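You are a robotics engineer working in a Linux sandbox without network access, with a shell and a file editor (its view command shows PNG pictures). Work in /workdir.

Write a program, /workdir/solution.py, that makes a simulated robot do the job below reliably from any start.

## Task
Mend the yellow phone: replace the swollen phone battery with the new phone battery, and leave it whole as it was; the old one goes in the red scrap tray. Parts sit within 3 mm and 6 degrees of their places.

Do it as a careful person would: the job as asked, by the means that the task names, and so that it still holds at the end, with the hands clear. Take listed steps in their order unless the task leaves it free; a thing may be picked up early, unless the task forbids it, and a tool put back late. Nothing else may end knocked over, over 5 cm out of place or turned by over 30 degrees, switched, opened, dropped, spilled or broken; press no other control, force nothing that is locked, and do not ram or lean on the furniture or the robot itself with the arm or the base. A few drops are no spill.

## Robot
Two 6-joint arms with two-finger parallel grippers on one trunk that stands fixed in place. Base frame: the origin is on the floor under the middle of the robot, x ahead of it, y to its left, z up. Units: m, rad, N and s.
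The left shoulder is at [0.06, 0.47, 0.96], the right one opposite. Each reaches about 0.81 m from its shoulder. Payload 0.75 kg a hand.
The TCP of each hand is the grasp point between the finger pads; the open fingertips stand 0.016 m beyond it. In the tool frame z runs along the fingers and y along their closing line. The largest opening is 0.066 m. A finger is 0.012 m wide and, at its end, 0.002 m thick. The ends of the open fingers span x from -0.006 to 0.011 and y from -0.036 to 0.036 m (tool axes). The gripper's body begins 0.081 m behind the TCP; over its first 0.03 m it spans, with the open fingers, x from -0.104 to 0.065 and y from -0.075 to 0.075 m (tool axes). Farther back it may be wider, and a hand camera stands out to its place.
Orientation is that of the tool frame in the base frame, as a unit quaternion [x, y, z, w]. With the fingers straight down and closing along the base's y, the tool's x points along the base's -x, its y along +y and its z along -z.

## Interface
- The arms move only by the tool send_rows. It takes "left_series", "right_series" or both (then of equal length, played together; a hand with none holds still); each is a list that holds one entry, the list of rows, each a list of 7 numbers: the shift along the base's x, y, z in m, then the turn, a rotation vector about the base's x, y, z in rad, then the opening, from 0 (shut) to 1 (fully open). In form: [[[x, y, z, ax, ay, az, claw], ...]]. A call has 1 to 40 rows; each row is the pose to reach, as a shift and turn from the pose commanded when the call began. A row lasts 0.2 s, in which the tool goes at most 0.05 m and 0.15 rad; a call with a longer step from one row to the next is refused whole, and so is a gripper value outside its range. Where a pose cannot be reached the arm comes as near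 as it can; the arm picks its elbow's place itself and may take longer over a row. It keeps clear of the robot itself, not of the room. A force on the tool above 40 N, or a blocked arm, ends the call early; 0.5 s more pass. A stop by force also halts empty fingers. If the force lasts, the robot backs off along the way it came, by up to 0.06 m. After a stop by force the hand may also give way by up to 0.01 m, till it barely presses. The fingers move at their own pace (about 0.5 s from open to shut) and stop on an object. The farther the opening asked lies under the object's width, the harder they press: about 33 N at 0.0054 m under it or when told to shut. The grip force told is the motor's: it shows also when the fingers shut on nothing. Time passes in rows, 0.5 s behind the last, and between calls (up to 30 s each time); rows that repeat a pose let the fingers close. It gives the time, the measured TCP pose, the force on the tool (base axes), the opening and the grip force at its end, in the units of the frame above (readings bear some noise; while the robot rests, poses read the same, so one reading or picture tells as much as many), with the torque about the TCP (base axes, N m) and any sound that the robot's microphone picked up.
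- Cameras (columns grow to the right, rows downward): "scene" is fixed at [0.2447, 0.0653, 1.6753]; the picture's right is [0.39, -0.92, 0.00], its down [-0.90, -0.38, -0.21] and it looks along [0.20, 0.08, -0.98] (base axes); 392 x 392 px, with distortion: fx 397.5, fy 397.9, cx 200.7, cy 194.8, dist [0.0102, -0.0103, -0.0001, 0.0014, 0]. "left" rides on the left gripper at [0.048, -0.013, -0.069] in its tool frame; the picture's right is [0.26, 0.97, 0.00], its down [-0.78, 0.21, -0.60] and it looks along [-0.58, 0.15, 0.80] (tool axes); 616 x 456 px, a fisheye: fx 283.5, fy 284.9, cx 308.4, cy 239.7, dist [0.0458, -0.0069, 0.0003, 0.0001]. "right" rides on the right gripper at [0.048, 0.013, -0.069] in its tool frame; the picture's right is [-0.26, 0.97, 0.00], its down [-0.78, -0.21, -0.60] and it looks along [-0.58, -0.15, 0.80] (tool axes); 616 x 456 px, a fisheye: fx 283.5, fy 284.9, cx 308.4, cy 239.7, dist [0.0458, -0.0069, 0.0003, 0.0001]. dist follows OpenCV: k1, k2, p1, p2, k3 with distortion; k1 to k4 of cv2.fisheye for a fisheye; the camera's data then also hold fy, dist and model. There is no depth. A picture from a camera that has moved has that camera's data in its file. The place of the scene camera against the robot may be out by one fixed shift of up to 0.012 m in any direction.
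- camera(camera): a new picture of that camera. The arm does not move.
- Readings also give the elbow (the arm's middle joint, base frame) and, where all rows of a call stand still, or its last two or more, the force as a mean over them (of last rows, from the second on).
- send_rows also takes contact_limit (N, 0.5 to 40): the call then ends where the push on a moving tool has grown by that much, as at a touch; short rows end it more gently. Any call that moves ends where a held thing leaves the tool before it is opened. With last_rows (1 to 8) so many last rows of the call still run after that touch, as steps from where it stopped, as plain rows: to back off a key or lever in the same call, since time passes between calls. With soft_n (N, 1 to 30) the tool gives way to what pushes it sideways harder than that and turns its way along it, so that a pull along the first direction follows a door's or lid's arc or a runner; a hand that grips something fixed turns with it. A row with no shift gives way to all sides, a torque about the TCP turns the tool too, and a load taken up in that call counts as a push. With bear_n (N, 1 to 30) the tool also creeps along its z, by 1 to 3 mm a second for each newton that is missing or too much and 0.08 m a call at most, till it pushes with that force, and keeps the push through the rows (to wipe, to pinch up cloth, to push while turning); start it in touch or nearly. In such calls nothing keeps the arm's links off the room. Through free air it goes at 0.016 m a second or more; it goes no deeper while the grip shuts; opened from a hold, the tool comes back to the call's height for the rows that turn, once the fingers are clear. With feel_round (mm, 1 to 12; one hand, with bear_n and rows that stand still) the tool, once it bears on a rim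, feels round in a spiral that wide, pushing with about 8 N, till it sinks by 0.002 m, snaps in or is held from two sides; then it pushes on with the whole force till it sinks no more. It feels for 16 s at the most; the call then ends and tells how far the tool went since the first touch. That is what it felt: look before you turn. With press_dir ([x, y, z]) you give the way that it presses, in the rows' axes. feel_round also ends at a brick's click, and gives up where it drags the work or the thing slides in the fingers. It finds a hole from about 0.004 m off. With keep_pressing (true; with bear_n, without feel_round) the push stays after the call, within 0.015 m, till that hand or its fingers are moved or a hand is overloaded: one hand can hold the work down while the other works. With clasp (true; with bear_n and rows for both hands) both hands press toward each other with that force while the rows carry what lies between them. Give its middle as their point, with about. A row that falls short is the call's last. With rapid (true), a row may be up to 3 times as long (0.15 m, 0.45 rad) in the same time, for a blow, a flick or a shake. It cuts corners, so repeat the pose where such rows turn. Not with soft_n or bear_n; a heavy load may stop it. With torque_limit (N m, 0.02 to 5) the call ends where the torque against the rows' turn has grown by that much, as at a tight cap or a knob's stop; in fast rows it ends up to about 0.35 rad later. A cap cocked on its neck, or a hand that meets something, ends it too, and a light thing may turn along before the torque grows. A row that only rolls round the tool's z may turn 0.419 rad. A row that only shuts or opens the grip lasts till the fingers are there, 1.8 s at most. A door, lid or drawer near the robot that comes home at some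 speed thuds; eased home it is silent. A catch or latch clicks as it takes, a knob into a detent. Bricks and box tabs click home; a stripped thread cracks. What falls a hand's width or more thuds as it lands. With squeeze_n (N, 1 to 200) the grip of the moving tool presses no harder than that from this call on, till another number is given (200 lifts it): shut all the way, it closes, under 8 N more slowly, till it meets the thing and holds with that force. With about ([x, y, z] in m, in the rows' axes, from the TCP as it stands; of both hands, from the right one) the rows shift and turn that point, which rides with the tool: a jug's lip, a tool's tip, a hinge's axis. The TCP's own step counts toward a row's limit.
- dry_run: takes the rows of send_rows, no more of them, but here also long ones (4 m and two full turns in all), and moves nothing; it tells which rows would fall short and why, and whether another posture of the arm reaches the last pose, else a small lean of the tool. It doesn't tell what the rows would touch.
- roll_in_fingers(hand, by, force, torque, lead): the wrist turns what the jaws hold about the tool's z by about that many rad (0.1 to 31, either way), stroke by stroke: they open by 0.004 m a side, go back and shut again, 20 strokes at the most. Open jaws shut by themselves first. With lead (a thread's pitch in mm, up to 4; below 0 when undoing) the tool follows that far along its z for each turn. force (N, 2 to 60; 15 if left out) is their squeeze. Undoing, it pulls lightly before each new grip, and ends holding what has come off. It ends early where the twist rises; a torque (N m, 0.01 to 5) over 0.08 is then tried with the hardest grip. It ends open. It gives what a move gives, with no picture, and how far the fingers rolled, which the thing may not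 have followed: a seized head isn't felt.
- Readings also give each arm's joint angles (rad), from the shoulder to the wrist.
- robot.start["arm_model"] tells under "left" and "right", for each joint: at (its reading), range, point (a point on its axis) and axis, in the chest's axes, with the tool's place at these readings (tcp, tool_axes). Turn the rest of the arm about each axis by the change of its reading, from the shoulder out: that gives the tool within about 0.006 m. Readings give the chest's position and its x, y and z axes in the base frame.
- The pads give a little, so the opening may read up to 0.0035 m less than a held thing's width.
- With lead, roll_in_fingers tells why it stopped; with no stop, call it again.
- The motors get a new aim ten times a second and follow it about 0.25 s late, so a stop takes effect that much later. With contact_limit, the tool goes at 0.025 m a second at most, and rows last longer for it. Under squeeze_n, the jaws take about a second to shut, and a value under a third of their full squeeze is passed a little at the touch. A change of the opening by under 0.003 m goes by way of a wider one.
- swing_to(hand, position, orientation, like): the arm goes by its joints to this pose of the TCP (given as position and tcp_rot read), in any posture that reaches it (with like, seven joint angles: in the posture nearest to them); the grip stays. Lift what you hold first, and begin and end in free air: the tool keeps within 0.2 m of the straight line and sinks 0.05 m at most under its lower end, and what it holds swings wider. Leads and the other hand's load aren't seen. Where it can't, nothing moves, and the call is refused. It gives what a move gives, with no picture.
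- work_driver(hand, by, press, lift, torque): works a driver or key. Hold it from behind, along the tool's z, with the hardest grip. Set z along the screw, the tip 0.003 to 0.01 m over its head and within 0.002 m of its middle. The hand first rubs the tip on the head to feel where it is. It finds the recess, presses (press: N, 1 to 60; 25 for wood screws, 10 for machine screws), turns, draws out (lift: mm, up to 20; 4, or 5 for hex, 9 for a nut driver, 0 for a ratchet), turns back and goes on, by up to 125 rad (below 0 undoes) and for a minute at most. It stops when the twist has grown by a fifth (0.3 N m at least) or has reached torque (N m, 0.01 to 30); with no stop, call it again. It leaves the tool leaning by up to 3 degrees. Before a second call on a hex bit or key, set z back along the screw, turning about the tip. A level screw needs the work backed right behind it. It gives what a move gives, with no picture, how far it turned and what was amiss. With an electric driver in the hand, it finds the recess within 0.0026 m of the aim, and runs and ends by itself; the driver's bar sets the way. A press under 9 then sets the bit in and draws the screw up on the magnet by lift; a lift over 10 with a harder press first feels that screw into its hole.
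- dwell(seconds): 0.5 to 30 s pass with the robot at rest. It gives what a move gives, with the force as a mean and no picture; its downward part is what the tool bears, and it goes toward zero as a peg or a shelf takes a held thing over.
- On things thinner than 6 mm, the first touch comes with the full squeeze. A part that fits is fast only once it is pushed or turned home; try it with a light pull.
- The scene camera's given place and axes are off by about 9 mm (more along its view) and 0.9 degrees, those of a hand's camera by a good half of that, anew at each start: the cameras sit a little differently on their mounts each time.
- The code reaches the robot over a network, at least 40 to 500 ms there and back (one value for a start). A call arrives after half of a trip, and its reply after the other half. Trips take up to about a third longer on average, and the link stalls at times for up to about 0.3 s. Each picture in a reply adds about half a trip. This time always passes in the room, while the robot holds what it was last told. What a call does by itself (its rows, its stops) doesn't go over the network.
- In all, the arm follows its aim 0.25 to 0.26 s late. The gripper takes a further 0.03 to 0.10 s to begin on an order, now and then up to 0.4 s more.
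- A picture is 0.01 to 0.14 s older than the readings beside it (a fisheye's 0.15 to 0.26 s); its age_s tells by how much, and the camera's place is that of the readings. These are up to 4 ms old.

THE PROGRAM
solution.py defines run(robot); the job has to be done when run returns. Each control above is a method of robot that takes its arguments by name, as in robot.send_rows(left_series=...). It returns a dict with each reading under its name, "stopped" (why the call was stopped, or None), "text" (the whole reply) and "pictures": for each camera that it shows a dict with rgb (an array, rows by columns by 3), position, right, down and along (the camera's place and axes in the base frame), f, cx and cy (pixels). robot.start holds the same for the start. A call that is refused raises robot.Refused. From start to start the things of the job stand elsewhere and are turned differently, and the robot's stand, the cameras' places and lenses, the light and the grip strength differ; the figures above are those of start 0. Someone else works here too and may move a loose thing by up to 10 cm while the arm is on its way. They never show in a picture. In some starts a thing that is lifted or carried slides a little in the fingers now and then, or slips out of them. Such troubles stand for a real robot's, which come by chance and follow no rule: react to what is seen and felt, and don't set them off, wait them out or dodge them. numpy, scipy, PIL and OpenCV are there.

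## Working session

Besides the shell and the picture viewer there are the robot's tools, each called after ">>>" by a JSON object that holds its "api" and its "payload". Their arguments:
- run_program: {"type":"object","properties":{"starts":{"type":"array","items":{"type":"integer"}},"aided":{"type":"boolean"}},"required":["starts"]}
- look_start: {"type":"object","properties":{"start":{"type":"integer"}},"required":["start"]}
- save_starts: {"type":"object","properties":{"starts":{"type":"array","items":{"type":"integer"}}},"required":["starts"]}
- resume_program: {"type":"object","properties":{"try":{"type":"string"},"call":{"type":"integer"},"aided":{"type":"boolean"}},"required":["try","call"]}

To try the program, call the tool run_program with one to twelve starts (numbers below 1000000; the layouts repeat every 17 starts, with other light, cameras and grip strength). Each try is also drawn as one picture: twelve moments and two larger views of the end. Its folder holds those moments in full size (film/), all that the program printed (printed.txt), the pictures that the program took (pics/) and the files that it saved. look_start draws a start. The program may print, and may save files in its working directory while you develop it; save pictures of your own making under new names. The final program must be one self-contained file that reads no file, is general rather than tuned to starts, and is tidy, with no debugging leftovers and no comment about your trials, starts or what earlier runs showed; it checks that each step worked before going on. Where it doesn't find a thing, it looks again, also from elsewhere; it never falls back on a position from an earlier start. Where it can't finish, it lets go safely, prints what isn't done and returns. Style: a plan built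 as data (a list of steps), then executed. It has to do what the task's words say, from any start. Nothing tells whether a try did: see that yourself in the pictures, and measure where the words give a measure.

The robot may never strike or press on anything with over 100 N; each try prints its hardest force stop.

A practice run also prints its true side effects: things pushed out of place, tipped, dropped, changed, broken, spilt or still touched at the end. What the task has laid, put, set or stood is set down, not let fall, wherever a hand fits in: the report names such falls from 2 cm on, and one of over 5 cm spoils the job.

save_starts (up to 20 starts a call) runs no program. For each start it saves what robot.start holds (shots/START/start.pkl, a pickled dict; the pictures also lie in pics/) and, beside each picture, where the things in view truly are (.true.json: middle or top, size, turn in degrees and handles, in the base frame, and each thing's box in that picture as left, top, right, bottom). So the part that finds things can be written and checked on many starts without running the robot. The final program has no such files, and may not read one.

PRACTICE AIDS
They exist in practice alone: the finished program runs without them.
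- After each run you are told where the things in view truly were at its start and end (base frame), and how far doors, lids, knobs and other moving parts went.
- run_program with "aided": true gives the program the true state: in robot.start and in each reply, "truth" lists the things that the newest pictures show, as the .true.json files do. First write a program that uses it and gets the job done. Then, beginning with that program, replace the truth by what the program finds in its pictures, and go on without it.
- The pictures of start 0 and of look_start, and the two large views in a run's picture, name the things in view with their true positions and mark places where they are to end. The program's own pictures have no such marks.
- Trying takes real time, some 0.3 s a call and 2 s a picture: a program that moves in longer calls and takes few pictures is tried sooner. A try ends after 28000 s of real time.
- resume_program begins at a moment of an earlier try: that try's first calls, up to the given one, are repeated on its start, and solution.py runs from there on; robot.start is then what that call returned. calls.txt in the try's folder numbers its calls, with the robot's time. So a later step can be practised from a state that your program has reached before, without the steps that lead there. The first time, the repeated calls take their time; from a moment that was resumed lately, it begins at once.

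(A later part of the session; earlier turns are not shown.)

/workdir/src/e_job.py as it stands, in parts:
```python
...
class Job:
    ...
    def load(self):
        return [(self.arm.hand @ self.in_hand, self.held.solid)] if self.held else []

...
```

>>> {"api": "run_program", "payload": {"starts": [100,101,102,103,104,105,106,107,108,109,110,111]}}

```text
start 100: the program ran to its end; ended at 611 s after 358 calls; force stops 0; side effects: none; picture: runs/032_start100/film.png
truly, at the start (base frame, m): new phone battery middle [0.347, 0.071, 0.778], turned -72.0 degrees; phone back cover middle [0.495, 0.138, 0.787], turned -90.0 degrees; red scrap tray top [0.541, 0.027, 0.764], turned -92.0 degrees; microfibre cloth middle [0.447, 0.432, 0.761], its own corners [[0.547, 0.352, 0.761], [0.528, 0.528, 0.761], [0.352, 0.51, 0.761], [0.371, 0.334, 0.761]], 100% lying open; battery rest middle [0.347, 0.071, 0.767], turned -72.0 degrees; red scrap tray middle [0.541, 0.027, 0.774], turned -92.0 degrees; phone repair leaflet middle [0.731, 0.166, 0.893], turned -94.0 degrees
truly, at the end (base frame, m): phone back cover middle [0.495, 0.138, 0.787], turned -90.0 degrees; swollen phone battery middle [0.532, 0.021, 0.767], turned -115.0 degrees; red scrap tray top [0.541, 0.027, 0.764], turned -92.0 degrees; red scrap tray middle [0.541, 0.027, 0.774], turned -92.0 degrees; battery rest middle [0.346, 0.071, 0.767], turned -72.0 degrees; phone repair leaflet middle [0.731, 0.166, 0.893], turned -94.0 degrees; microfibre cloth middle [0.447, 0.432, 0.761], its own corners [[0.547, 0.352, 0.761], [0.528, 0.528, 0.761], [0.352, 0.51, 0.761], [0.371, 0.334, 0.761]], 100% lying open
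The battery is replaced and the phone is closed.

start 101: the program ran to its end; ended at 497 s after 332 calls; force stops 0; side effects: none; picture: runs/032_start101/film.png
truly, at the start (base frame, m): new phone battery middle [0.404, 0.029, 0.778], turned -93.0 degrees; phone back cover middle [0.495, 0.138, 0.787], turned -90.0 degrees; red scrap tray top [0.54, 0.033, 0.764], turned -107.0 degrees; battery rest middle [0.404, 0.029, 0.767], turned -93.0 degrees; microfibre cloth middle [0.447, 0.432, 0.761], its own corners [[0.547, 0.352, 0.761], [0.528, 0.528, 0.761], [0.352, 0.51, 0.761], [0.371, 0.334, 0.761]], 100% lying open; red scrap tray middle [0.54, 0.033, 0.774], turned -107.0 degrees; phone repair leaflet middle [0.755, 0.182, 0.893], turned -93.0 degrees
truly, at the end (base frame, m): phone back cover middle [0.495, 0.138, 0.787], turned -90.0 degrees; swollen phone battery middle [0.533, 0.03, 0.767], turned -129.0 degrees; red scrap tray top [0.54, 0.033, 0.764], turned -107.0 degrees; red scrap tray middle [0.54, 0.033, 0.774], turned -107.0 degrees; battery rest middle [0.404, 0.029, 0.767], turned -93.0 degrees; phone repair leaflet middle [0.755, 0.182, 0.893], turned -93.0 degrees; microfibre cloth middle [0.447, 0.432, 0.761], its own corners [[0.547, 0.352, 0.761], [0.528, 0.528, 0.761], [0.352, 0.51, 0.761], [0.371, 0.334, 0.761]], 100% lying open
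The battery is replaced and the phone is closed.

start 102: the program ran to its end; ended at 628 s after 343 calls; force stops 0; side effects: none; picture: runs/032_start102/film.png
truly, at the start (base frame, m): new phone battery middle [0.376, 0.052, 0.778], turned -84.0 degrees; phone back cover middle [0.495, 0.188, 0.787], turned -90.0 degrees; red scrap tray top [0.544, 0.072, 0.764], turned -80.0 degrees; battery rest middle [0.376, 0.052, 0.767], turned -84.0 degrees; microfibre cloth middle [0.447, 0.482, 0.761], its own corners [[0.548, 0.402, 0.761], [0.529, 0.578, 0.761], [0.352, 0.56, 0.761], [0.371, 0.384, 0.761]], 100% lying open; red scrap tray middle [0.544, 0.072, 0.774], turned -80.0 degrees; phone repair leaflet middle [0.724, 0.233, 0.893], turned -90.0 degrees
truly, at the end (base frame, m): phone back cover middle [0.495, 0.188, 0.787], turned -90.0 degrees; swollen phone battery middle [0.539, 0.068, 0.767], turned -102.0 degrees; red scrap tray top [0.545, 0.074, 0.764], turned -80.0 degrees; red scrap tray middle [0.545, 0.074, 0.774], turned -80.0 degrees; phone repair leaflet middle [0.724, 0.233, 0.893], turned -90.0 degrees; battery rest middle [0.376, 0.052, 0.767], turned -84.0 degrees; microfibre cloth middle [0.447, 0.482, 0.761], its own corners [[0.548, 0.402, 0.761], [0.529, 0.578, 0.761], [0.352, 0.56, 0.761], [0.371, 0.384, 0.761]], 100% lying open
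The battery is replaced and the phone is closed.

start 103: the program ran to its end; ended at 701 s after 449 calls; force stops 0; side effects: none; picture: runs/032_start103/film.png
truly, at the start (base frame, m): new phone battery middle [0.403, 0.015, 0.778], turned -116.0 degrees; phone back cover middle [0.495, 0.138, 0.787], turned -90.0 degrees; red scrap tray top [0.545, 0.008, 0.764], turned -90.0 degrees; battery rest middle [0.403, 0.015, 0.767], turned -116.0 degrees; red scrap tray middle [0.545, 0.008, 0.774], turned -90.0 degrees; microfibre cloth middle [0.447, 0.432, 0.761], its own corners [[0.548, 0.352, 0.761], [0.529, 0.528, 0.761], [0.352, 0.51, 0.761], [0.371, 0.334, 0.761]], 100% lying open; phone repair leaflet middle [0.736, 0.227, 0.893], turned -96.0 degrees
truly, at the end (base frame, m): phone back cover middle [0.495, 0.138, 0.787], turned -90.0 degrees; swollen phone battery middle [0.54, 0.001, 0.767], turned -112.0 degrees; red scrap tray top [0.545, 0.008, 0.764], turned -90.0 degrees; red scrap tray middle [0.545, 0.008, 0.774], turned -90.0 degrees; battery rest middle [0.403, 0.015, 0.767], turned -116.0 degrees; phone repair leaflet middle [0.736, 0.227, 0.893], turned -96.0 degrees; microfibre cloth middle [0.447, 0.432, 0.761], its own corners [[0.548, 0.352, 0.761], [0.529, 0.528, 0.761], [0.352, 0.51, 0.761], [0.371, 0.334, 0.761]], 100% lying open
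fit the new battery: the part slipped out of the fingers
fit the new battery: the fingers do not get round the new battery
The battery is replaced and the phone is closed.

start 104: the program ran to its end; ended at 611 s after 393 calls; force stops 0; side effects: none; picture: runs/032_start104/film.png
truly, at the start (base frame, m): new phone battery middle [0.377, -0.011, 0.778], turned -87.0 degrees; phone back cover middle [0.495, 0.138, 0.787], turned -90.0 degrees; red scrap tray top [0.541, 0.004, 0.764], turned -93.0 degrees; battery rest middle [0.377, -0.011, 0.767], turned -87.0 degrees; red scrap tray middle [0.541, 0.004, 0.774], turned -93.0 degrees; microfibre cloth middle [0.447, 0.432, 0.761], its own corners [[0.547, 0.352, 0.761], [0.528, 0.528, 0.761], [0.352, 0.51, 0.761], [0.371, 0.334, 0.761]], 100% lying open
truly, at the end (base frame, m): phone back cover middle [0.495, 0.138, 0.787], turned -90.0 degrees; swollen phone battery middle [0.536, 0.0, 0.767], turned -115.0 degrees; red scrap tray top [0.541, 0.004, 0.764], turned -93.0 degrees; red scrap tray middle [0.541, 0.004, 0.774], turned -93.0 degrees; battery rest middle [0.377, -0.011, 0.767], turned -87.0 degrees; phone repair leaflet middle [0.758, 0.216, 0.893], turned -87.0 degrees; microfibre cloth middle [0.447, 0.432, 0.761], its own corners [[0.547, 0.352, 0.761], [0.528, 0.528, 0.761], [0.352, 0.51, 0.761], [0.371, 0.334, 0.761]], 100% lying open
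The battery is replaced and the phone is closed.

start 105: the program ran to its end; ended at 697 s after 470 calls; force stops 0; side effects: none; picture: runs/032_start105/film.png
truly, at the start (base frame, m): new phone battery middle [0.377, 0.029, 0.778], turned -91.0 degrees; phone back cover middle [0.495, 0.138, 0.787], turned -90.0 degrees; red scrap tray top [0.548, 0.031, 0.764], turned -78.0 degrees; microfibre cloth middle [0.447, 0.432, 0.761], its own corners [[0.548, 0.352, 0.761], [0.529, 0.528, 0.761], [0.352, 0.51, 0.761], [0.371, 0.334, 0.761]], 100% lying open; battery rest middle [0.377, 0.029, 0.767], turned -91.0 degrees; red scrap tray middle [0.548, 0.031, 0.774], turned -78.0 degrees; phone repair leaflet middle [0.739, 0.201, 0.893], turned -88.0 degrees
truly, at the end (base frame, m): phone back cover middle [0.495, 0.138, 0.787], turned -90.0 degrees; swollen phone battery middle [0.539, 0.026, 0.767], turned -101.0 degrees; red scrap tray top [0.548, 0.032, 0.764], turned -78.0 degrees; red scrap tray middle [0.548, 0.032, 0.774], turned -78.0 degrees; battery rest middle [0.377, 0.029, 0.767], turned -91.0 degrees; phone repair leaflet middle [0.739, 0.201, 0.893], turned -88.0 degrees; microfibre cloth middle [0.447, 0.432, 0.761], its own corners [[0.548, 0.352, 0.761], [0.529, 0.528, 0.761], [0.352, 0.51, 0.761], [0.371, 0.334, 0.761]], 100% lying open
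put the swollen battery in the scrap tray: the part slipped out of the fingers
fit the new battery: the part slipped out of the fingers
fit the new battery: the fingers do not get round the new battery
The battery is replaced and the phone is closed.

start 106: the program ran to its end; ended at 580 s after 375 calls; force stops 0; side effects: none; picture: runs/032_start106/film.png
truly, at the start (base frame, m): new phone battery middle [0.386, -0.003, 0.778], turned -101.0 degrees; phone back cover middle [0.495, 0.138, 0.787], turned -90.0 degrees; red scrap tray top [0.525, 0.007, 0.764], turned -90.0 degrees; battery rest middle [0.386, -0.003, 0.767], turned -101.0 degrees; red scrap tray middle [0.525, 0.007, 0.774], turned -90.0 degrees; microfibre cloth middle [0.447, 0.432, 0.761], its own corners [[0.547, 0.352, 0.761], [0.528, 0.528, 0.761], [0.352, 0.51, 0.761], [0.371, 0.334, 0.761]], 100% lying open
truly, at the end (base frame, m): phone back cover middle [0.495, 0.138, 0.787], turned -90.0 degrees; swollen phone battery middle [0.517, 0.002, 0.767], turned -113.0 degrees; red scrap tray top [0.525, 0.007, 0.764], turned -90.0 degrees; red scrap tray middle [0.525, 0.007, 0.774], turned -90.0 degrees; phone repair leaflet middle [0.728, 0.181, 0.893], turned -94.0 degrees; battery rest middle [0.386, -0.003, 0.767], turned -101.0 degrees; microfibre cloth middle [0.447, 0.432, 0.761], its own corners [[0.547, 0.352, 0.761], [0.528, 0.528, 0.761], [0.352, 0.51, 0.761], [0.371, 0.334, 0.761]], 100% lying open
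The battery is replaced and the phone is closed.

start 107: the program ran to its end; ended at 612 s after 407 calls; force stops 0; side effects: none; picture: runs/032_start107/film.png
truly, at the start (base frame, m): new phone battery middle [0.435, 0.058, 0.778], turned -92.0 degrees; phone back cover middle [0.545, 0.188, 0.787], turned -90.0 degrees; red scrap tray top [0.585, 0.057, 0.764], turned -84.0 degrees; battery rest middle [0.435, 0.058, 0.767], turned -92.0 degrees; red scrap tray middle [0.585, 0.057, 0.774], turned -84.0 degrees; microfibre cloth middle [0.497, 0.482, 0.761], its own corners [[0.598, 0.402, 0.761], [0.579, 0.578, 0.761], [0.402, 0.56, 0.761], [0.421, 0.384, 0.761]], 100% lying open
truly, at the end (base frame, m): phone back cover middle [0.545, 0.188, 0.787], turned -90.0 degrees; swollen phone battery middle [0.579, 0.051, 0.767], turned -107.0 degrees; red scrap tray top [0.585, 0.057, 0.764], turned -84.0 degrees; red scrap tray middle [0.585, 0.057, 0.774], turned -84.0 degrees; battery rest middle [0.435, 0.058, 0.767], turned -92.0 degrees; phone repair leaflet middle [0.776, 0.273, 0.893], turned -89.0 degrees; microfibre cloth middle [0.497, 0.482, 0.761], its own corners [[0.598, 0.402, 0.761], [0.579, 0.578, 0.761], [0.402, 0.56, 0.761], [0.421, 0.384, 0.761]], 100% lying open
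put the swollen battery in the scrap tray: the fingers do not get round the swollen battery
The battery is replaced and the phone is closed.

start 108: the program ran to its end; ended at 699 s after 398 calls; force stops 0; side effects: none; picture: runs/032_start108/film.png
truly, at the start (base frame, m): new phone battery middle [0.408, -0.015, 0.778], turned -79.0 degrees; phone back cover middle [0.495, 0.138, 0.787], turned -90.0 degrees; red scrap tray top [0.54, 0.009, 0.764], turned -91.0 degrees; battery rest middle [0.408, -0.015, 0.767], turned -79.0 degrees; microfibre cloth middle [0.447, 0.432, 0.761], its own corners [[0.548, 0.352, 0.761], [0.529, 0.528, 0.761], [0.352, 0.51, 0.761], [0.371, 0.334, 0.761]], 100% lying open; red scrap tray middle [0.54, 0.009, 0.774], turned -91.0 degrees; phone repair leaflet middle [0.753, 0.214, 0.893], turned -94.0 degrees
truly, at the end (base frame, m): phone back cover middle [0.495, 0.138, 0.787], turned -90.0 degrees; swollen phone battery middle [0.534, 0.003, 0.767], turned -113.0 degrees; red scrap tray top [0.54, 0.009, 0.764], turned -91.0 degrees; red scrap tray middle [0.54, 0.009, 0.774], turned -91.0 degrees; battery rest middle [0.408, -0.015, 0.767], turned -79.0 degrees; phone repair leaflet middle [0.753, 0.214, 0.893], turned -94.0 degrees; microfibre cloth middle [0.447, 0.432, 0.761], its own corners [[0.548, 0.352, 0.761], [0.529, 0.528, 0.761], [0.352, 0.51, 0.761], [0.371, 0.334, 0.761]], 100% lying open; kitchen scale tare button middle [0.949, 0.156, 0.959], slid to -0.0 (shut 0.0, open 0.002)
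truly, parts that move: kitchen scale tare button slides from 0 (shut) to 2 (open) mm: -0 at the start, -0 to -0 on the way, -0 at the end
put the swollen battery in the scrap tray: the scrap tray is not where it should be
The battery is replaced and the phone is closed.

start 109: the program ran to its end; ended at 549 s after 354 calls; force stops 0; side effects: none; picture: runs/032_start109/film.png
truly, at the start (base frame, m): new phone battery middle [0.402, 0.023, 0.778], turned -96.0 degrees; phone back cover middle [0.495, 0.138, 0.787], turned -90.0 degrees; red scrap tray top [0.534, 0.015, 0.764], turned -97.0 degrees; battery rest middle [0.402, 0.023, 0.767], turned -96.0 degrees; red scrap tray middle [0.534, 0.015, 0.774], turned -97.0 degrees; microfibre cloth middle [0.447, 0.432, 0.761], its own corners [[0.547, 0.352, 0.761], [0.528, 0.528, 0.761], [0.352, 0.51, 0.761], [0.371, 0.334, 0.761]], 100% lying open; phone repair leaflet middle [0.728, 0.163, 0.893], turned -92.0 degrees
truly, at the end (base frame, m): phone back cover middle [0.495, 0.138, 0.787], turned -90.0 degrees; swollen phone battery middle [0.528, 0.01, 0.767], turned -119.0 degrees; red scrap tray top [0.534, 0.015, 0.764], turned -97.0 degrees; red scrap tray middle [0.534, 0.015, 0.774], turned -97.0 degrees; battery rest middle [0.402, 0.023, 0.767], turned -96.0 degrees; phone repair leaflet middle [0.728, 0.163, 0.893], turned -92.0 degrees; microfibre cloth middle [0.447, 0.432, 0.761], its own corners [[0.547, 0.352, 0.761], [0.528, 0.528, 0.761], [0.352, 0.51, 0.761], [0.371, 0.334, 0.761]], 100% lying open
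The battery is replaced and the phone is closed.

start 110: the program ran to its end; ended at 526 s after 361 calls; force stops 0; side effects: none; picture: runs/032_start110/film.png
truly, at the start (base frame, m): new phone battery middle [0.376, -0.011, 0.778], turned -75.0 degrees; phone back cover middle [0.495, 0.138, 0.787], turned -90.0 degrees; red scrap tray top [0.536, 0.004, 0.764], turned -100.0 degrees; battery rest middle [0.376, -0.011, 0.767], turned -75.0 degrees; red scrap tray middle [0.536, 0.004, 0.774], turned -100.0 degrees; microfibre cloth middle [0.447, 0.432, 0.761], its own corners [[0.547, 0.352, 0.761], [0.528, 0.528, 0.761], [0.352, 0.51, 0.761], [0.371, 0.334, 0.761]], 100% lying open
truly, at the end (base frame, m): phone back cover middle [0.495, 0.138, 0.787], turned -90.0 degrees; swollen phone battery middle [0.527, 0.001, 0.767], turned -122.0 degrees; red scrap tray top [0.536, 0.004, 0.764], turned -100.0 degrees; red scrap tray middle [0.536, 0.004, 0.774], turned -100.0 degrees; battery rest middle [0.376, -0.011, 0.767], turned -75.0 degrees; phone repair leaflet middle [0.728, 0.257, 0.893], turned -92.0 degrees; microfibre cloth middle [0.447, 0.432, 0.761], its own corners [[0.547, 0.352, 0.761], [0.528, 0.528, 0.761], [0.352, 0.51, 0.761], [0.371, 0.334, 0.761]], 100% lying open
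plug in the battery connector: the battery connector is not where it should be
The battery is replaced and the phone is closed.

start 111: the program ran to its end; ended at 623 s after 330 calls; force stops 0; side effects: none; picture: runs/032_start111/film.png
truly, at the start (base frame, m): new phone battery middle [0.347, 0.188, 0.778], turned -74.0 degrees; phone back cover middle [0.495, 0.238, 0.787], turned -90.0 degrees; red scrap tray top [0.526, 0.119, 0.764], turned -89.0 degrees; battery rest middle [0.347, 0.188, 0.767], turned -74.0 degrees; microfibre cloth middle [0.447, 0.532, 0.761], its own corners [[0.548, 0.452, 0.761], [0.529, 0.628, 0.761], [0.352, 0.61, 0.761], [0.371, 0.434, 0.761]], 100% lying open; red scrap tray middle [0.526, 0.119, 0.774], turned -89.0 degrees
truly, at the end (base frame, m): phone back cover middle [0.495, 0.238, 0.787], turned -90.0 degrees; swollen phone battery middle [0.519, 0.113, 0.767], turned -111.0 degrees; red scrap tray top [0.526, 0.118, 0.764], turned -89.0 degrees; red scrap tray middle [0.526, 0.118, 0.774], turned -89.0 degrees; battery rest middle [0.347, 0.188, 0.767], turned -74.0 degrees; phone repair leaflet middle [0.743, 0.266, 0.893], turned -84.0 degrees; microfibre cloth middle [0.447, 0.532, 0.761], its own corners [[0.548, 0.452, 0.761], [0.529, 0.628, 0.761], [0.352, 0.61, 0.761], [0.371, 0.434, 0.761]], 100% lying open
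fit the charging coil plate: the charging coil plate is not where it should be
The battery is replaced and the phone is closed.
```

```bash
cd /workdir && head -12 runs/032_start100/calls.txt; grep -c . runs/032_start100/calls.txt; ls runs/032_start100 runs/032_start100/pics | tr '\n' ' ' | cut -c1-900; echo; grep -i "heard\|snap" runs/032_start100/calls.txt | head
```

```text
1 2.5 s send_rows
2 4.3 s send_rows
3 9.8 s send_rows
4 10.1 s camera
5 14.6 s send_rows
6 16.2 s send_rows
7 17.6 s send_rows
8 17.9 s camera
9 28.4 s send_rows
10 29.8 s send_rows
11 30.1 s camera
12 35.4 s send_rows
358
runs/032_start100: calls.txt film film.png pics printed.txt solution.py  runs/032_start100/pics: 000_left.json 000_left.png 000_right.json 000_right.png 000_scene.json 000_scene.png 005_left.json 005_left.png 010_left.json 010_left.png 014_left.json 014_left.png 020_left.json 020_left.png 025_left.json 025_left.png 037_left.json 037_left.png 054_left.json 054_left.png 061_left.json 061_left.png 064_left.json 064_left.png 075_left.json 075_left.png 092_left.json 092_left.png 098_left.json 098_left.png 100_left.json 100_left.png 109_left.json 109_left.png 124_left.json 124_left.png 128_left.json 128_left.png 130_left.json 130_left.png 133_left.json 133_left.png 137_left.json 137_left.png 141_left.json 141_left.png 144_left.json 144_left.png 156_left.json 156_left.png 161_left.json 161_left.png 162_left.json 162_left.png 175_left.json 175_left.png 181_left.json 181_left.png 184_left.json 18
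```

View /workdir/runs/032_start105/film.png

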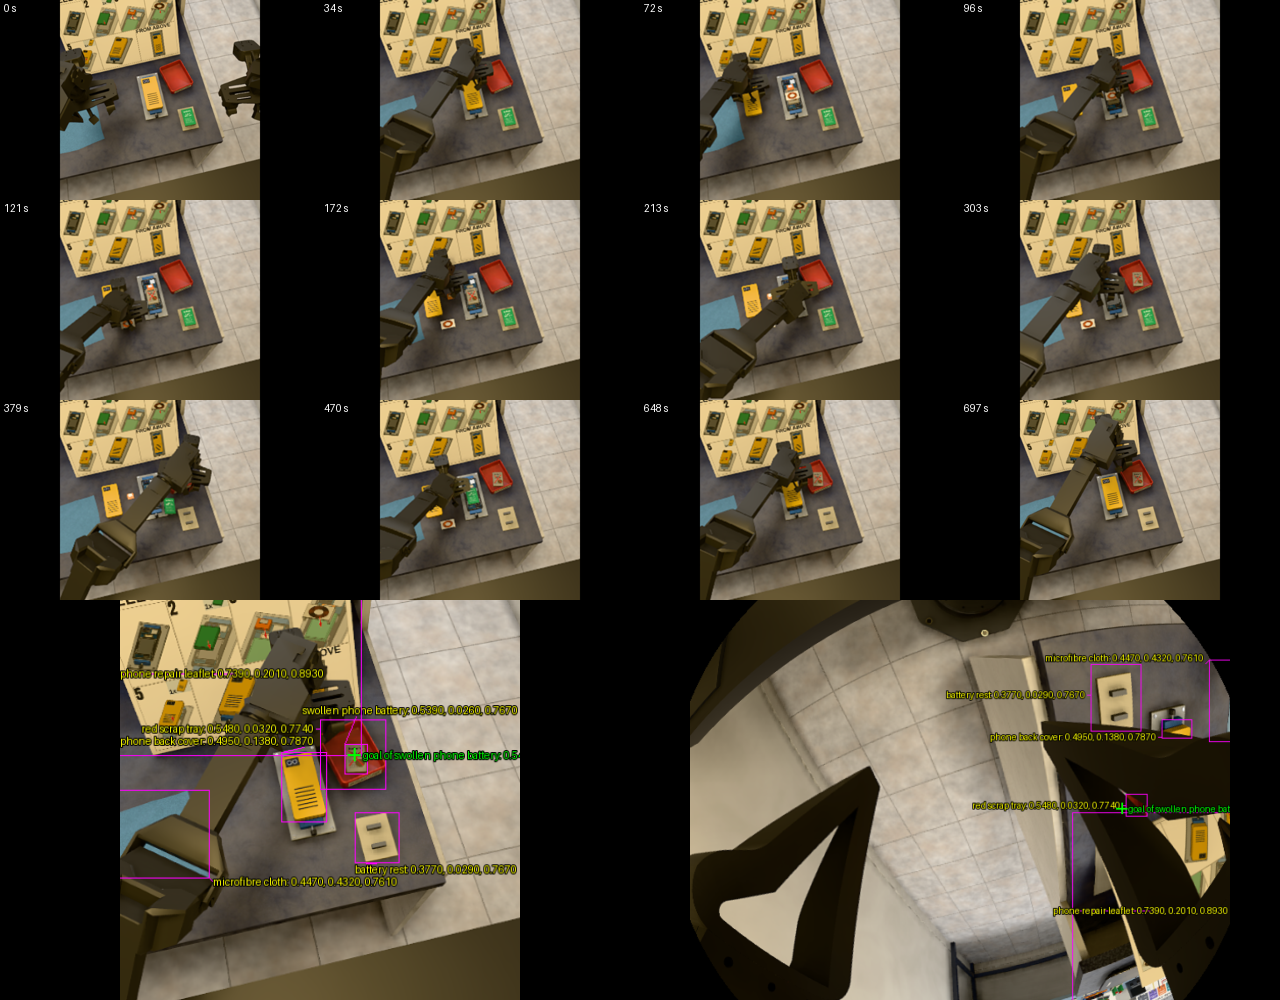

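```bash
cd /workdir && cat > dev/inside.py <<'EOF'
import sys,glob,json,cv2,numpy as np
ims=[]
for r in sorted(glob.glob('/workdir/runs/%s*'%sys.argv[1])):
    fs=sorted(glob.glob(r+'/pics/*_left.json'),key=lambda f:int(f.split('/')[-1].split('_')[0]))
    def pos(f):
        d=json.load(open(f)); d=d.get('camera',d) if isinstance(d.get('camera'),dict) else d
        return np.array(d['position'])
    P=np.array([pos(f) for f in fs]); far=P[:,1]>P[-1,1]+0.06
    i=len(fs)-1
    while not far[i]: i-=1
    while abs(P[i,1]-P[-1,1])>0.03: i-=1
    im=cv2.imread(fs[i].replace('.json','.png'))[::-1,::-1][130:440,170:450]
    im=np.clip(cv2.resize(im,None,fx=1.15,fy=1.15)*1.25,0,255).astype(np.uint8)
    cv2.putText(im,r.split('start')[-1],(5,20),0,0.7,(255,255,255),2); ims.append(im)
while len(ims)%4: ims.append(ims[0]*0)
cv2.imwrite('/workdir/w/m.png',np.vstack([np.hstack(ims[i:i+4]) for i in range(0,len(ims),4)]))
EOF
python dev/inside.py 032
```

```text
(no output)
```

View /workdir/w/m.png

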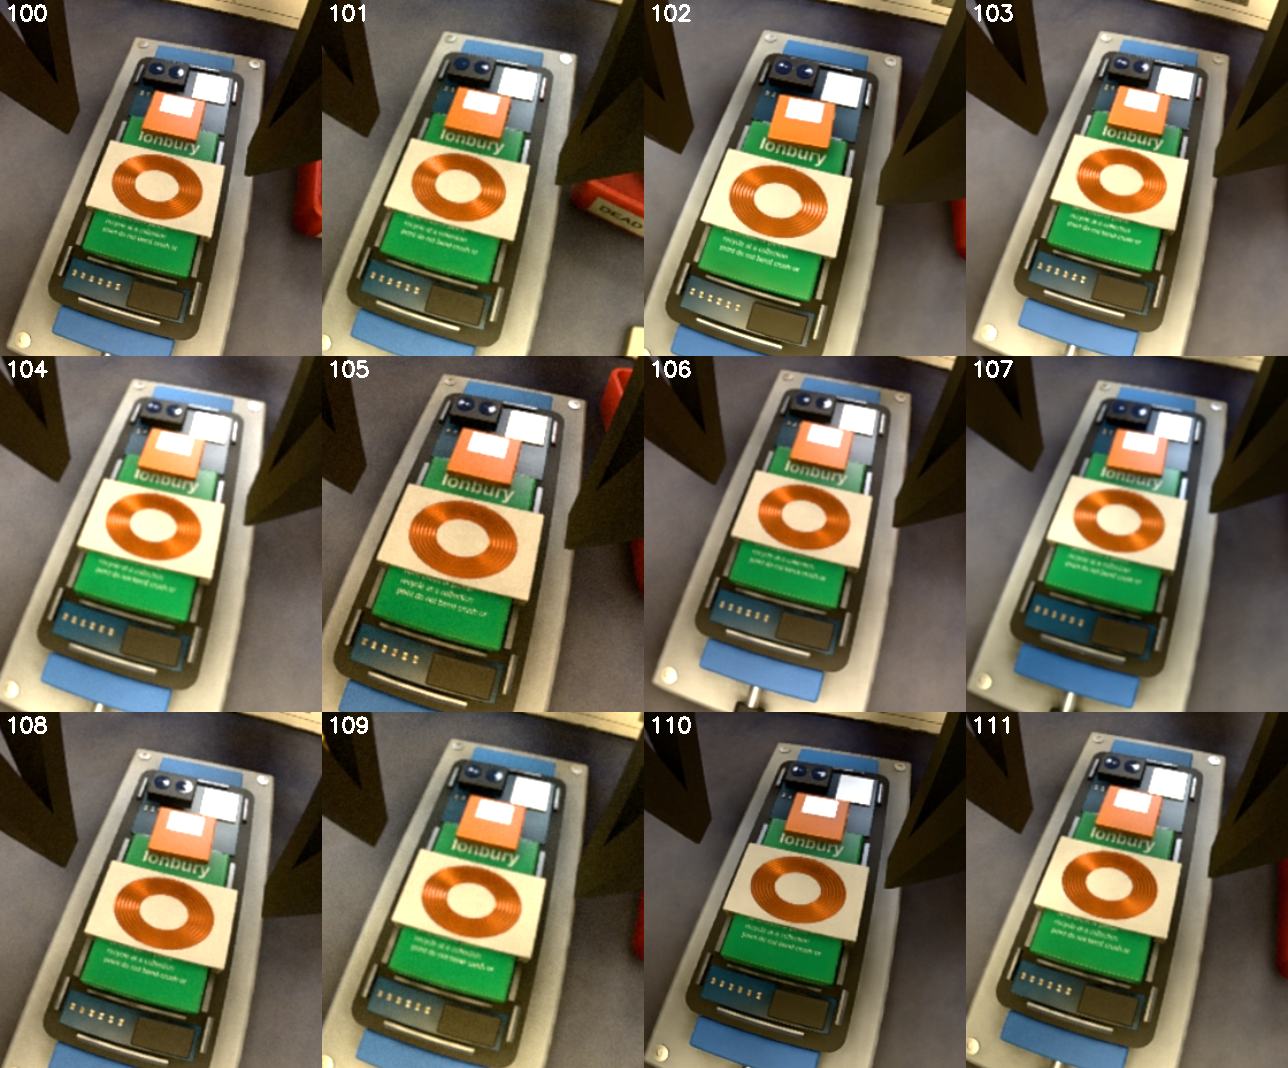

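>>> {"api": "run_program", "payload": {"starts": [112,113,114,115,116,217,318,419,520,621,722,823]}}

```text
start 112: the program ran to its end; ended at 588 s after 354 calls; force stops 0; side effects: none; picture: runs/033_start112/film.png
truly, at the start (base frame, m): new phone battery middle [0.408, 0.034, 0.778], turned -77.0 degrees; phone back cover middle [0.495, 0.138, 0.787], turned -90.0 degrees; red scrap tray top [0.55, 0.029, 0.764], turned -89.0 degrees; battery rest middle [0.408, 0.034, 0.767], turned -77.0 degrees; microfibre cloth middle [0.447, 0.432, 0.761], its own corners [[0.548, 0.352, 0.761], [0.529, 0.528, 0.761], [0.352, 0.51, 0.761], [0.371, 0.334, 0.761]], 100% lying open; red scrap tray middle [0.55, 0.029, 0.774], turned -89.0 degrees; phone repair leaflet middle [0.741, 0.163, 0.893], turned -94.0 degrees
truly, at the end (base frame, m): phone back cover middle [0.495, 0.138, 0.787], turned -90.0 degrees; swollen phone battery middle [0.542, 0.025, 0.767], turned -112.0 degrees; red scrap tray top [0.55, 0.029, 0.764], turned -89.0 degrees; red scrap tray middle [0.55, 0.029, 0.774], turned -89.0 degrees; battery rest middle [0.408, 0.034, 0.767], turned -77.0 degrees; phone repair leaflet middle [0.741, 0.163, 0.893], turned -94.0 degrees; microfibre cloth middle [0.447, 0.432, 0.761], its own corners [[0.548, 0.352, 0.761], [0.529, 0.528, 0.761], [0.352, 0.51, 0.761], [0.371, 0.334, 0.761]], 100% lying open
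The battery is replaced and the phone is closed.

start 113: the program ran to its end; ended at 598 s after 351 calls; force stops 0; side effects: none; picture: runs/033_start113/film.png
truly, at the start (base frame, m): new phone battery middle [0.385, 0.041, 0.778], turned -110.0 degrees; phone back cover middle [0.495, 0.138, 0.787], turned -90.0 degrees; red scrap tray top [0.529, 0.005, 0.764], turned -91.0 degrees; battery rest middle [0.385, 0.041, 0.767], turned -110.0 degrees; red scrap tray middle [0.529, 0.005, 0.774], turned -91.0 degrees; microfibre cloth middle [0.447, 0.432, 0.761], its own corners [[0.548, 0.352, 0.761], [0.529, 0.528, 0.761], [0.352, 0.51, 0.761], [0.371, 0.334, 0.761]], 100% lying open; phone repair leaflet middle [0.723, 0.24, 0.893], turned -91.0 degrees
truly, at the end (base frame, m): phone back cover middle [0.495, 0.138, 0.787], turned -90.0 degrees; swollen phone battery middle [0.521, 0.0, 0.767], turned -113.0 degrees; red scrap tray top [0.529, 0.005, 0.764], turned -91.0 degrees; red scrap tray middle [0.529, 0.005, 0.774], turned -91.0 degrees; battery rest middle [0.385, 0.04, 0.767], turned -110.0 degrees; phone repair leaflet middle [0.723, 0.24, 0.893], turned -91.0 degrees; microfibre cloth middle [0.447, 0.432, 0.761], its own corners [[0.548, 0.352, 0.761], [0.529, 0.528, 0.761], [0.352, 0.51, 0.761], [0.371, 0.334, 0.761]], 100% lying open
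The battery is replaced and the phone is closed.

start 114: the program ran to its end; ended at 574 s after 347 calls; force stops 0; side effects: none; picture: runs/033_start114/film.png
truly, at the start (base frame, m): new phone battery middle [0.402, -0.012, 0.778], turned -83.0 degrees; phone back cover middle [0.495, 0.138, 0.787], turned -90.0 degrees; red scrap tray top [0.528, 0.03, 0.764], turned -88.0 degrees; battery rest middle [0.402, -0.012, 0.767], turned -83.0 degrees; red scrap tray middle [0.528, 0.03, 0.774], turned -88.0 degrees; microfibre cloth middle [0.447, 0.432, 0.761], its own corners [[0.548, 0.352, 0.761], [0.529, 0.528, 0.761], [0.352, 0.51, 0.761], [0.371, 0.334, 0.761]], 100% lying open
truly, at the end (base frame, m): phone back cover middle [0.495, 0.138, 0.787], turned -90.0 degrees; swollen phone battery middle [0.522, 0.025, 0.767], turned -110.0 degrees; red scrap tray top [0.528, 0.031, 0.764], turned -88.0 degrees; red scrap tray middle [0.528, 0.031, 0.774], turned -88.0 degrees; battery rest middle [0.402, -0.012, 0.767], turned -83.0 degrees; phone repair leaflet middle [0.731, 0.215, 0.893], turned -88.0 degrees; microfibre cloth middle [0.447, 0.432, 0.761], its own corners [[0.548, 0.352, 0.761], [0.529, 0.528, 0.761], [0.352, 0.51, 0.761], [0.371, 0.334, 0.761]], 100% lying open
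The battery is replaced and the phone is closed.

start 115: the program ran to its end; ended at 530 s after 340 calls; force stops 0; side effects: none; picture: runs/033_start115/film.png
truly, at the start (base frame, m): new phone battery middle [0.366, 0.018, 0.778], turned -128.0 degrees; phone back cover middle [0.495, 0.138, 0.787], turned -90.0 degrees; red scrap tray top [0.563, 0.017, 0.764], turned -76.0 degrees; battery rest middle [0.366, 0.018, 0.767], turned -128.0 degrees; red scrap tray middle [0.563, 0.017, 0.774], turned -76.0 degrees; microfibre cloth middle [0.447, 0.432, 0.761], its own corners [[0.548, 0.352, 0.761], [0.529, 0.528, 0.761], [0.352, 0.51, 0.761], [0.371, 0.334, 0.761]], 100% lying open
truly, at the end (base frame, m): phone back cover middle [0.495, 0.138, 0.787], turned -90.0 degrees; swollen phone battery middle [0.554, 0.012, 0.767], turned -99.0 degrees; red scrap tray top [0.563, 0.018, 0.764], turned -76.0 degrees; red scrap tray middle [0.563, 0.018, 0.774], turned -76.0 degrees; battery rest middle [0.366, 0.018, 0.767], turned -128.0 degrees; phone repair leaflet middle [0.764, 0.172, 0.893], turned -90.0 degrees; microfibre cloth middle [0.447, 0.432, 0.761], its own corners [[0.548, 0.352, 0.761], [0.529, 0.528, 0.761], [0.352, 0.51, 0.761], [0.371, 0.334, 0.761]], 100% lying open; kitchen scale tare button middle [0.949, 0.156, 0.959], slid to -0.0 (shut 0.0, open 0.002)
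truly, parts that move: kitchen scale tare button slides from 0 (shut) to 2 (open) mm: -0 at the start, -0 to -0 on the way, -0 at the end
The battery is replaced and the phone is closed.

start 116: the program ran to its end; ended at 497 s after 333 calls; force stops 0; side effects: none; picture: runs/033_start116/film.png
truly, at the start (base frame, m): new phone battery middle [0.412, 0.044, 0.778], turned -113.0 degrees; phone back cover middle [0.495, 0.138, 0.787], turned -90.0 degrees; red scrap tray top [0.546, 0.013, 0.764], turned -87.0 degrees; battery rest middle [0.412, 0.044, 0.767], turned -113.0 degrees; red scrap tray middle [0.546, 0.013, 0.774], turned -87.0 degrees; microfibre cloth middle [0.447, 0.432, 0.761], its own corners [[0.547, 0.352, 0.761], [0.528, 0.528, 0.761], [0.352, 0.51, 0.761], [0.371, 0.334, 0.761]], 100% lying open
truly, at the end (base frame, m): phone back cover middle [0.495, 0.138, 0.787], turned -90.0 degrees; swollen phone battery middle [0.54, 0.008, 0.767], turned -109.0 degrees; red scrap tray top [0.547, 0.013, 0.764], turned -86.0 degrees; red scrap tray middle [0.547, 0.013, 0.774], turned -86.0 degrees; battery rest middle [0.412, 0.044, 0.767], turned -113.0 degrees; phone repair leaflet middle [0.759, 0.174, 0.893], turned -93.0 degrees; microfibre cloth middle [0.447, 0.432, 0.761], its own corners [[0.547, 0.352, 0.761], [0.528, 0.528, 0.761], [0.352, 0.51, 0.761], [0.371, 0.334, 0.761]], 100% lying open
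The battery is replaced and the phone is closed.

start 217: the program ran to its end; ended at 869 s after 440 calls; force stops 0; side effects: none; picture: runs/033_start217/film.png
truly, at the start (base frame, m): new phone battery middle [0.366, 0.018, 0.778], turned -128.0 degrees; phone back cover middle [0.495, 0.138, 0.787], turned -90.0 degrees; red scrap tray top [0.563, 0.017, 0.764], turned -76.0 degrees; battery rest middle [0.366, 0.018, 0.767], turned -128.0 degrees; red scrap tray middle [0.563, 0.017, 0.774], turned -76.0 degrees; microfibre cloth middle [0.447, 0.432, 0.761], its own corners [[0.548, 0.352, 0.761], [0.529, 0.528, 0.761], [0.352, 0.51, 0.761], [0.371, 0.334, 0.761]], 100% lying open
truly, at the end (base frame, m): new phone battery middle [0.366, 0.018, 0.778], turned -128.0 degrees; charging coil plate middle [0.391, 0.232, 0.764], turned -90.0 degrees; battery connector middle [0.502, 0.214, 0.763], turned -89.0 degrees; phone back cover middle [0.488, 0.286, 0.767], turned -88.0 degrees; swollen phone battery middle [0.552, 0.062, 0.768], turned -131.0 degrees; red scrap tray top [0.643, -0.011, 0.764], turned -88.0 degrees; red scrap tray middle [0.643, -0.011, 0.774], turned -88.0 degrees; battery rest middle [0.366, 0.018, 0.767], turned -128.0 degrees; phone repair leaflet middle [0.785, 0.173, 0.893], turned -86.0 degrees; microfibre cloth middle [0.447, 0.432, 0.761], its own corners [[0.548, 0.352, 0.761], [0.529, 0.528, 0.761], [0.352, 0.51, 0.761], [0.371, 0.334, 0.761]], 100% lying open
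put the swollen battery in the scrap tray: the scrap tray is not where it should be
put the swollen battery in the scrap tray: the scrap tray is not found
put the swollen battery in the scrap tray: the scrap tray is not found
put the swollen battery in the scrap tray: the scrap tray is not where it should be
put the swollen battery in the scrap tray: the scrap tray is not found
put the swollen battery in the scrap tray: the scrap tray is not found
put the swollen battery in the scrap tray: the part slipped out of the fingers
put the swollen battery in the scrap tray: the scrap tray is not where it should be
put the swollen battery in the scrap tray: the scrap tray is not found
put the swollen battery in the scrap tray: the part slipped out of the fingers
Not done: put the swollen battery in the scrap tray; fit the new battery; plug in the battery connector; fit the charging coil plate; snap on the back cover; take the hand away

start 318: the program ran to its end; ended at 508 s after 339 calls; force stops 0; side effects: none; picture: runs/033_start318/film.png
truly, at the start (base frame, m): new phone battery middle [0.402, -0.012, 0.778], turned -83.0 degrees; phone back cover middle [0.495, 0.138, 0.787], turned -90.0 degrees; red scrap tray top [0.528, 0.03, 0.764], turned -88.0 degrees; battery rest middle [0.402, -0.012, 0.767], turned -83.0 degrees; microfibre cloth middle [0.447, 0.432, 0.761], its own corners [[0.548, 0.352, 0.761], [0.529, 0.528, 0.761], [0.352, 0.51, 0.761], [0.371, 0.334, 0.761]], 100% lying open; red scrap tray middle [0.528, 0.03, 0.774], turned -88.0 degrees; phone repair leaflet middle [0.731, 0.215, 0.893], turned -88.0 degrees
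truly, at the end (base frame, m): phone back cover middle [0.495, 0.138, 0.787], turned -90.0 degrees; swollen phone battery middle [0.522, 0.025, 0.767], turned -110.0 degrees; red scrap tray top [0.528, 0.03, 0.764], turned -88.0 degrees; red scrap tray middle [0.528, 0.03, 0.774], turned -88.0 degrees; battery rest middle [0.402, -0.012, 0.767], turned -83.0 degrees; phone repair leaflet middle [0.731, 0.215, 0.893], turned -88.0 degrees; microfibre cloth middle [0.447, 0.432, 0.761], its own corners [[0.548, 0.352, 0.761], [0.529, 0.528, 0.761], [0.352, 0.51, 0.761], [0.371, 0.334, 0.761]], 100% lying open
The battery is replaced and the phone is closed.

start 419: the program ran to its end; ended at 574 s after 401 calls; force stops 0; side effects: none; picture: runs/033_start419/film.png
truly, at the start (base frame, m): new phone battery middle [0.385, 0.041, 0.778], turned -110.0 degrees; phone back cover middle [0.495, 0.138, 0.787], turned -90.0 degrees; red scrap tray top [0.529, 0.005, 0.764], turned -91.0 degrees; battery rest middle [0.385, 0.041, 0.767], turned -110.0 degrees; red scrap tray middle [0.529, 0.005, 0.774], turned -91.0 degrees; microfibre cloth middle [0.447, 0.432, 0.761], its own corners [[0.548, 0.352, 0.761], [0.529, 0.528, 0.761], [0.352, 0.51, 0.761], [0.371, 0.334, 0.761]], 100% lying open; phone repair leaflet middle [0.723, 0.24, 0.893], turned -91.0 degrees
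truly, at the end (base frame, m): phone back cover middle [0.495, 0.138, 0.787], turned -90.0 degrees; swollen phone battery middle [0.527, 0.003, 0.767], turned -113.0 degrees; red scrap tray top [0.53, 0.007, 0.764], turned -91.0 degrees; red scrap tray middle [0.53, 0.007, 0.774], turned -91.0 degrees; battery rest middle [0.385, 0.041, 0.767], turned -110.0 degrees; phone repair leaflet middle [0.723, 0.24, 0.893], turned -91.0 degrees; microfibre cloth middle [0.447, 0.432, 0.761], its own corners [[0.548, 0.352, 0.761], [0.529, 0.528, 0.761], [0.352, 0.51, 0.761], [0.371, 0.334, 0.761]], 100% lying open
The battery is replaced and the phone is closed.

start 520: the program ran to its end; ended at 570 s after 335 calls; force stops 0; side effects: none; picture: runs/033_start520/film.png
truly, at the start (base frame, m): new phone battery middle [0.408, 0.034, 0.778], turned -77.0 degrees; phone back cover middle [0.495, 0.138, 0.787], turned -90.0 degrees; red scrap tray top [0.55, 0.029, 0.764], turned -89.0 degrees; battery rest middle [0.408, 0.034, 0.767], turned -77.0 degrees; red scrap tray middle [0.55, 0.029, 0.774], turned -89.0 degrees; microfibre cloth middle [0.447, 0.432, 0.761], its own corners [[0.548, 0.352, 0.761], [0.529, 0.528, 0.761], [0.352, 0.51, 0.761], [0.371, 0.334, 0.761]], 100% lying open
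truly, at the end (base frame, m): phone back cover middle [0.495, 0.138, 0.787], turned -90.0 degrees; swollen phone battery middle [0.545, 0.023, 0.767], turned -112.0 degrees; red scrap tray top [0.55, 0.029, 0.764], turned -89.0 degrees; red scrap tray middle [0.55, 0.029, 0.774], turned -89.0 degrees; battery rest middle [0.408, 0.034, 0.767], turned -77.0 degrees; phone repair leaflet middle [0.741, 0.163, 0.893], turned -94.0 degrees; microfibre cloth middle [0.447, 0.432, 0.761], its own corners [[0.548, 0.352, 0.761], [0.529, 0.528, 0.761], [0.352, 0.51, 0.761], [0.371, 0.334, 0.761]], 100% lying open
The battery is replaced and the phone is closed.

start 621: the program ran to its end; ended at 544 s after 343 calls; force stops 0; side effects: none; picture: runs/033_start621/film.png
truly, at the start (base frame, m): new phone battery middle [0.347, 0.188, 0.778], turned -74.0 degrees; phone back cover middle [0.495, 0.238, 0.787], turned -90.0 degrees; red scrap tray top [0.526, 0.119, 0.764], turned -89.0 degrees; battery rest middle [0.347, 0.188, 0.767], turned -74.0 degrees; red scrap tray middle [0.526, 0.119, 0.774], turned -89.0 degrees; microfibre cloth middle [0.447, 0.532, 0.761], its own corners [[0.548, 0.452, 0.761], [0.529, 0.628, 0.761], [0.352, 0.61, 0.761], [0.371, 0.434, 0.761]], 100% lying open; phone repair leaflet middle [0.743, 0.266, 0.893], turned -84.0 degrees
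truly, at the end (base frame, m): phone back cover middle [0.495, 0.238, 0.787], turned -90.0 degrees; swollen phone battery middle [0.519, 0.116, 0.767], turned -111.0 degrees; red scrap tray top [0.526, 0.119, 0.764], turned -89.0 degrees; red scrap tray middle [0.526, 0.119, 0.774], turned -89.0 degrees; battery rest middle [0.347, 0.188, 0.767], turned -74.0 degrees; phone repair leaflet middle [0.743, 0.266, 0.893], turned -84.0 degrees; microfibre cloth middle [0.447, 0.532, 0.761], its own corners [[0.548, 0.452, 0.761], [0.529, 0.628, 0.761], [0.352, 0.61, 0.761], [0.371, 0.434, 0.761]], 100% lying open
The battery is replaced and the phone is closed.

start 722: the program ran to its end; ended at 496 s after 339 calls; force stops 0; side effects: none; picture: runs/033_start722/film.png
truly, at the start (base frame, m): new phone battery middle [0.376, -0.011, 0.778], turned -75.0 degrees; phone back cover middle [0.495, 0.138, 0.787], turned -90.0 degrees; red scrap tray top [0.536, 0.004, 0.764], turned -100.0 degrees; battery rest middle [0.376, -0.011, 0.767], turned -75.0 degrees; red scrap tray middle [0.536, 0.004, 0.774], turned -100.0 degrees; microfibre cloth middle [0.447, 0.432, 0.761], its own corners [[0.548, 0.352, 0.761], [0.529, 0.528, 0.761], [0.352, 0.51, 0.761], [0.371, 0.334, 0.761]], 100% lying open; phone repair leaflet middle [0.728, 0.256, 0.893], turned -92.0 degrees
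truly, at the end (base frame, m): phone back cover middle [0.495, 0.138, 0.787], turned -90.0 degrees; swollen phone battery middle [0.528, 0.0, 0.767], turned -122.0 degrees; red scrap tray top [0.536, 0.004, 0.764], turned -100.0 degrees; red scrap tray middle [0.536, 0.004, 0.774], turned -100.0 degrees; battery rest middle [0.376, -0.011, 0.767], turned -75.0 degrees; phone repair leaflet middle [0.728, 0.256, 0.893], turned -92.0 degrees; microfibre cloth middle [0.447, 0.432, 0.761], its own corners [[0.548, 0.352, 0.761], [0.529, 0.528, 0.761], [0.352, 0.51, 0.761], [0.371, 0.334, 0.761]], 100% lying open
The battery is replaced and the phone is closed.

start 823: the program ran to its end; ended at 651 s after 382 calls; force stops 0; side effects: none; picture: runs/033_start823/film.png
truly, at the start (base frame, m): new phone battery middle [0.402, 0.023, 0.778], turned -96.0 degrees; phone back cover middle [0.495, 0.138, 0.787], turned -90.0 degrees; red scrap tray top [0.534, 0.015, 0.764], turned -97.0 degrees; battery rest middle [0.402, 0.023, 0.767], turned -96.0 degrees; red scrap tray middle [0.534, 0.015, 0.774], turned -97.0 degrees; phone repair leaflet middle [0.728, 0.163, 0.893], turned -92.0 degrees; microfibre cloth middle [0.447, 0.432, 0.761], its own corners [[0.547, 0.352, 0.761], [0.528, 0.528, 0.761], [0.352, 0.51, 0.761], [0.371, 0.334, 0.761]], 100% lying open
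truly, at the end (base frame, m): phone back cover middle [0.495, 0.138, 0.787], turned -90.0 degrees; swollen phone battery middle [0.53, 0.012, 0.767], turned -119.0 degrees; red scrap tray top [0.535, 0.017, 0.764], turned -97.0 degrees; red scrap tray middle [0.535, 0.017, 0.774], turned -97.0 degrees; battery rest middle [0.402, 0.023, 0.767], turned -96.0 degrees; phone repair leaflet middle [0.728, 0.163, 0.893], turned -92.0 degrees; microfibre cloth middle [0.447, 0.432, 0.761], its own corners [[0.547, 0.352, 0.761], [0.528, 0.528, 0.761], [0.352, 0.51, 0.761], [0.371, 0.334, 0.761]], 100% lying open
fit the charging coil plate: the charging coil plate is not where it should be
The battery is replaced and the phone is closed.
```

```bash
cd /workdir && cp solution.py dev/solution_032.py && python dev/inside.py 033
```

```text
(no output)
```

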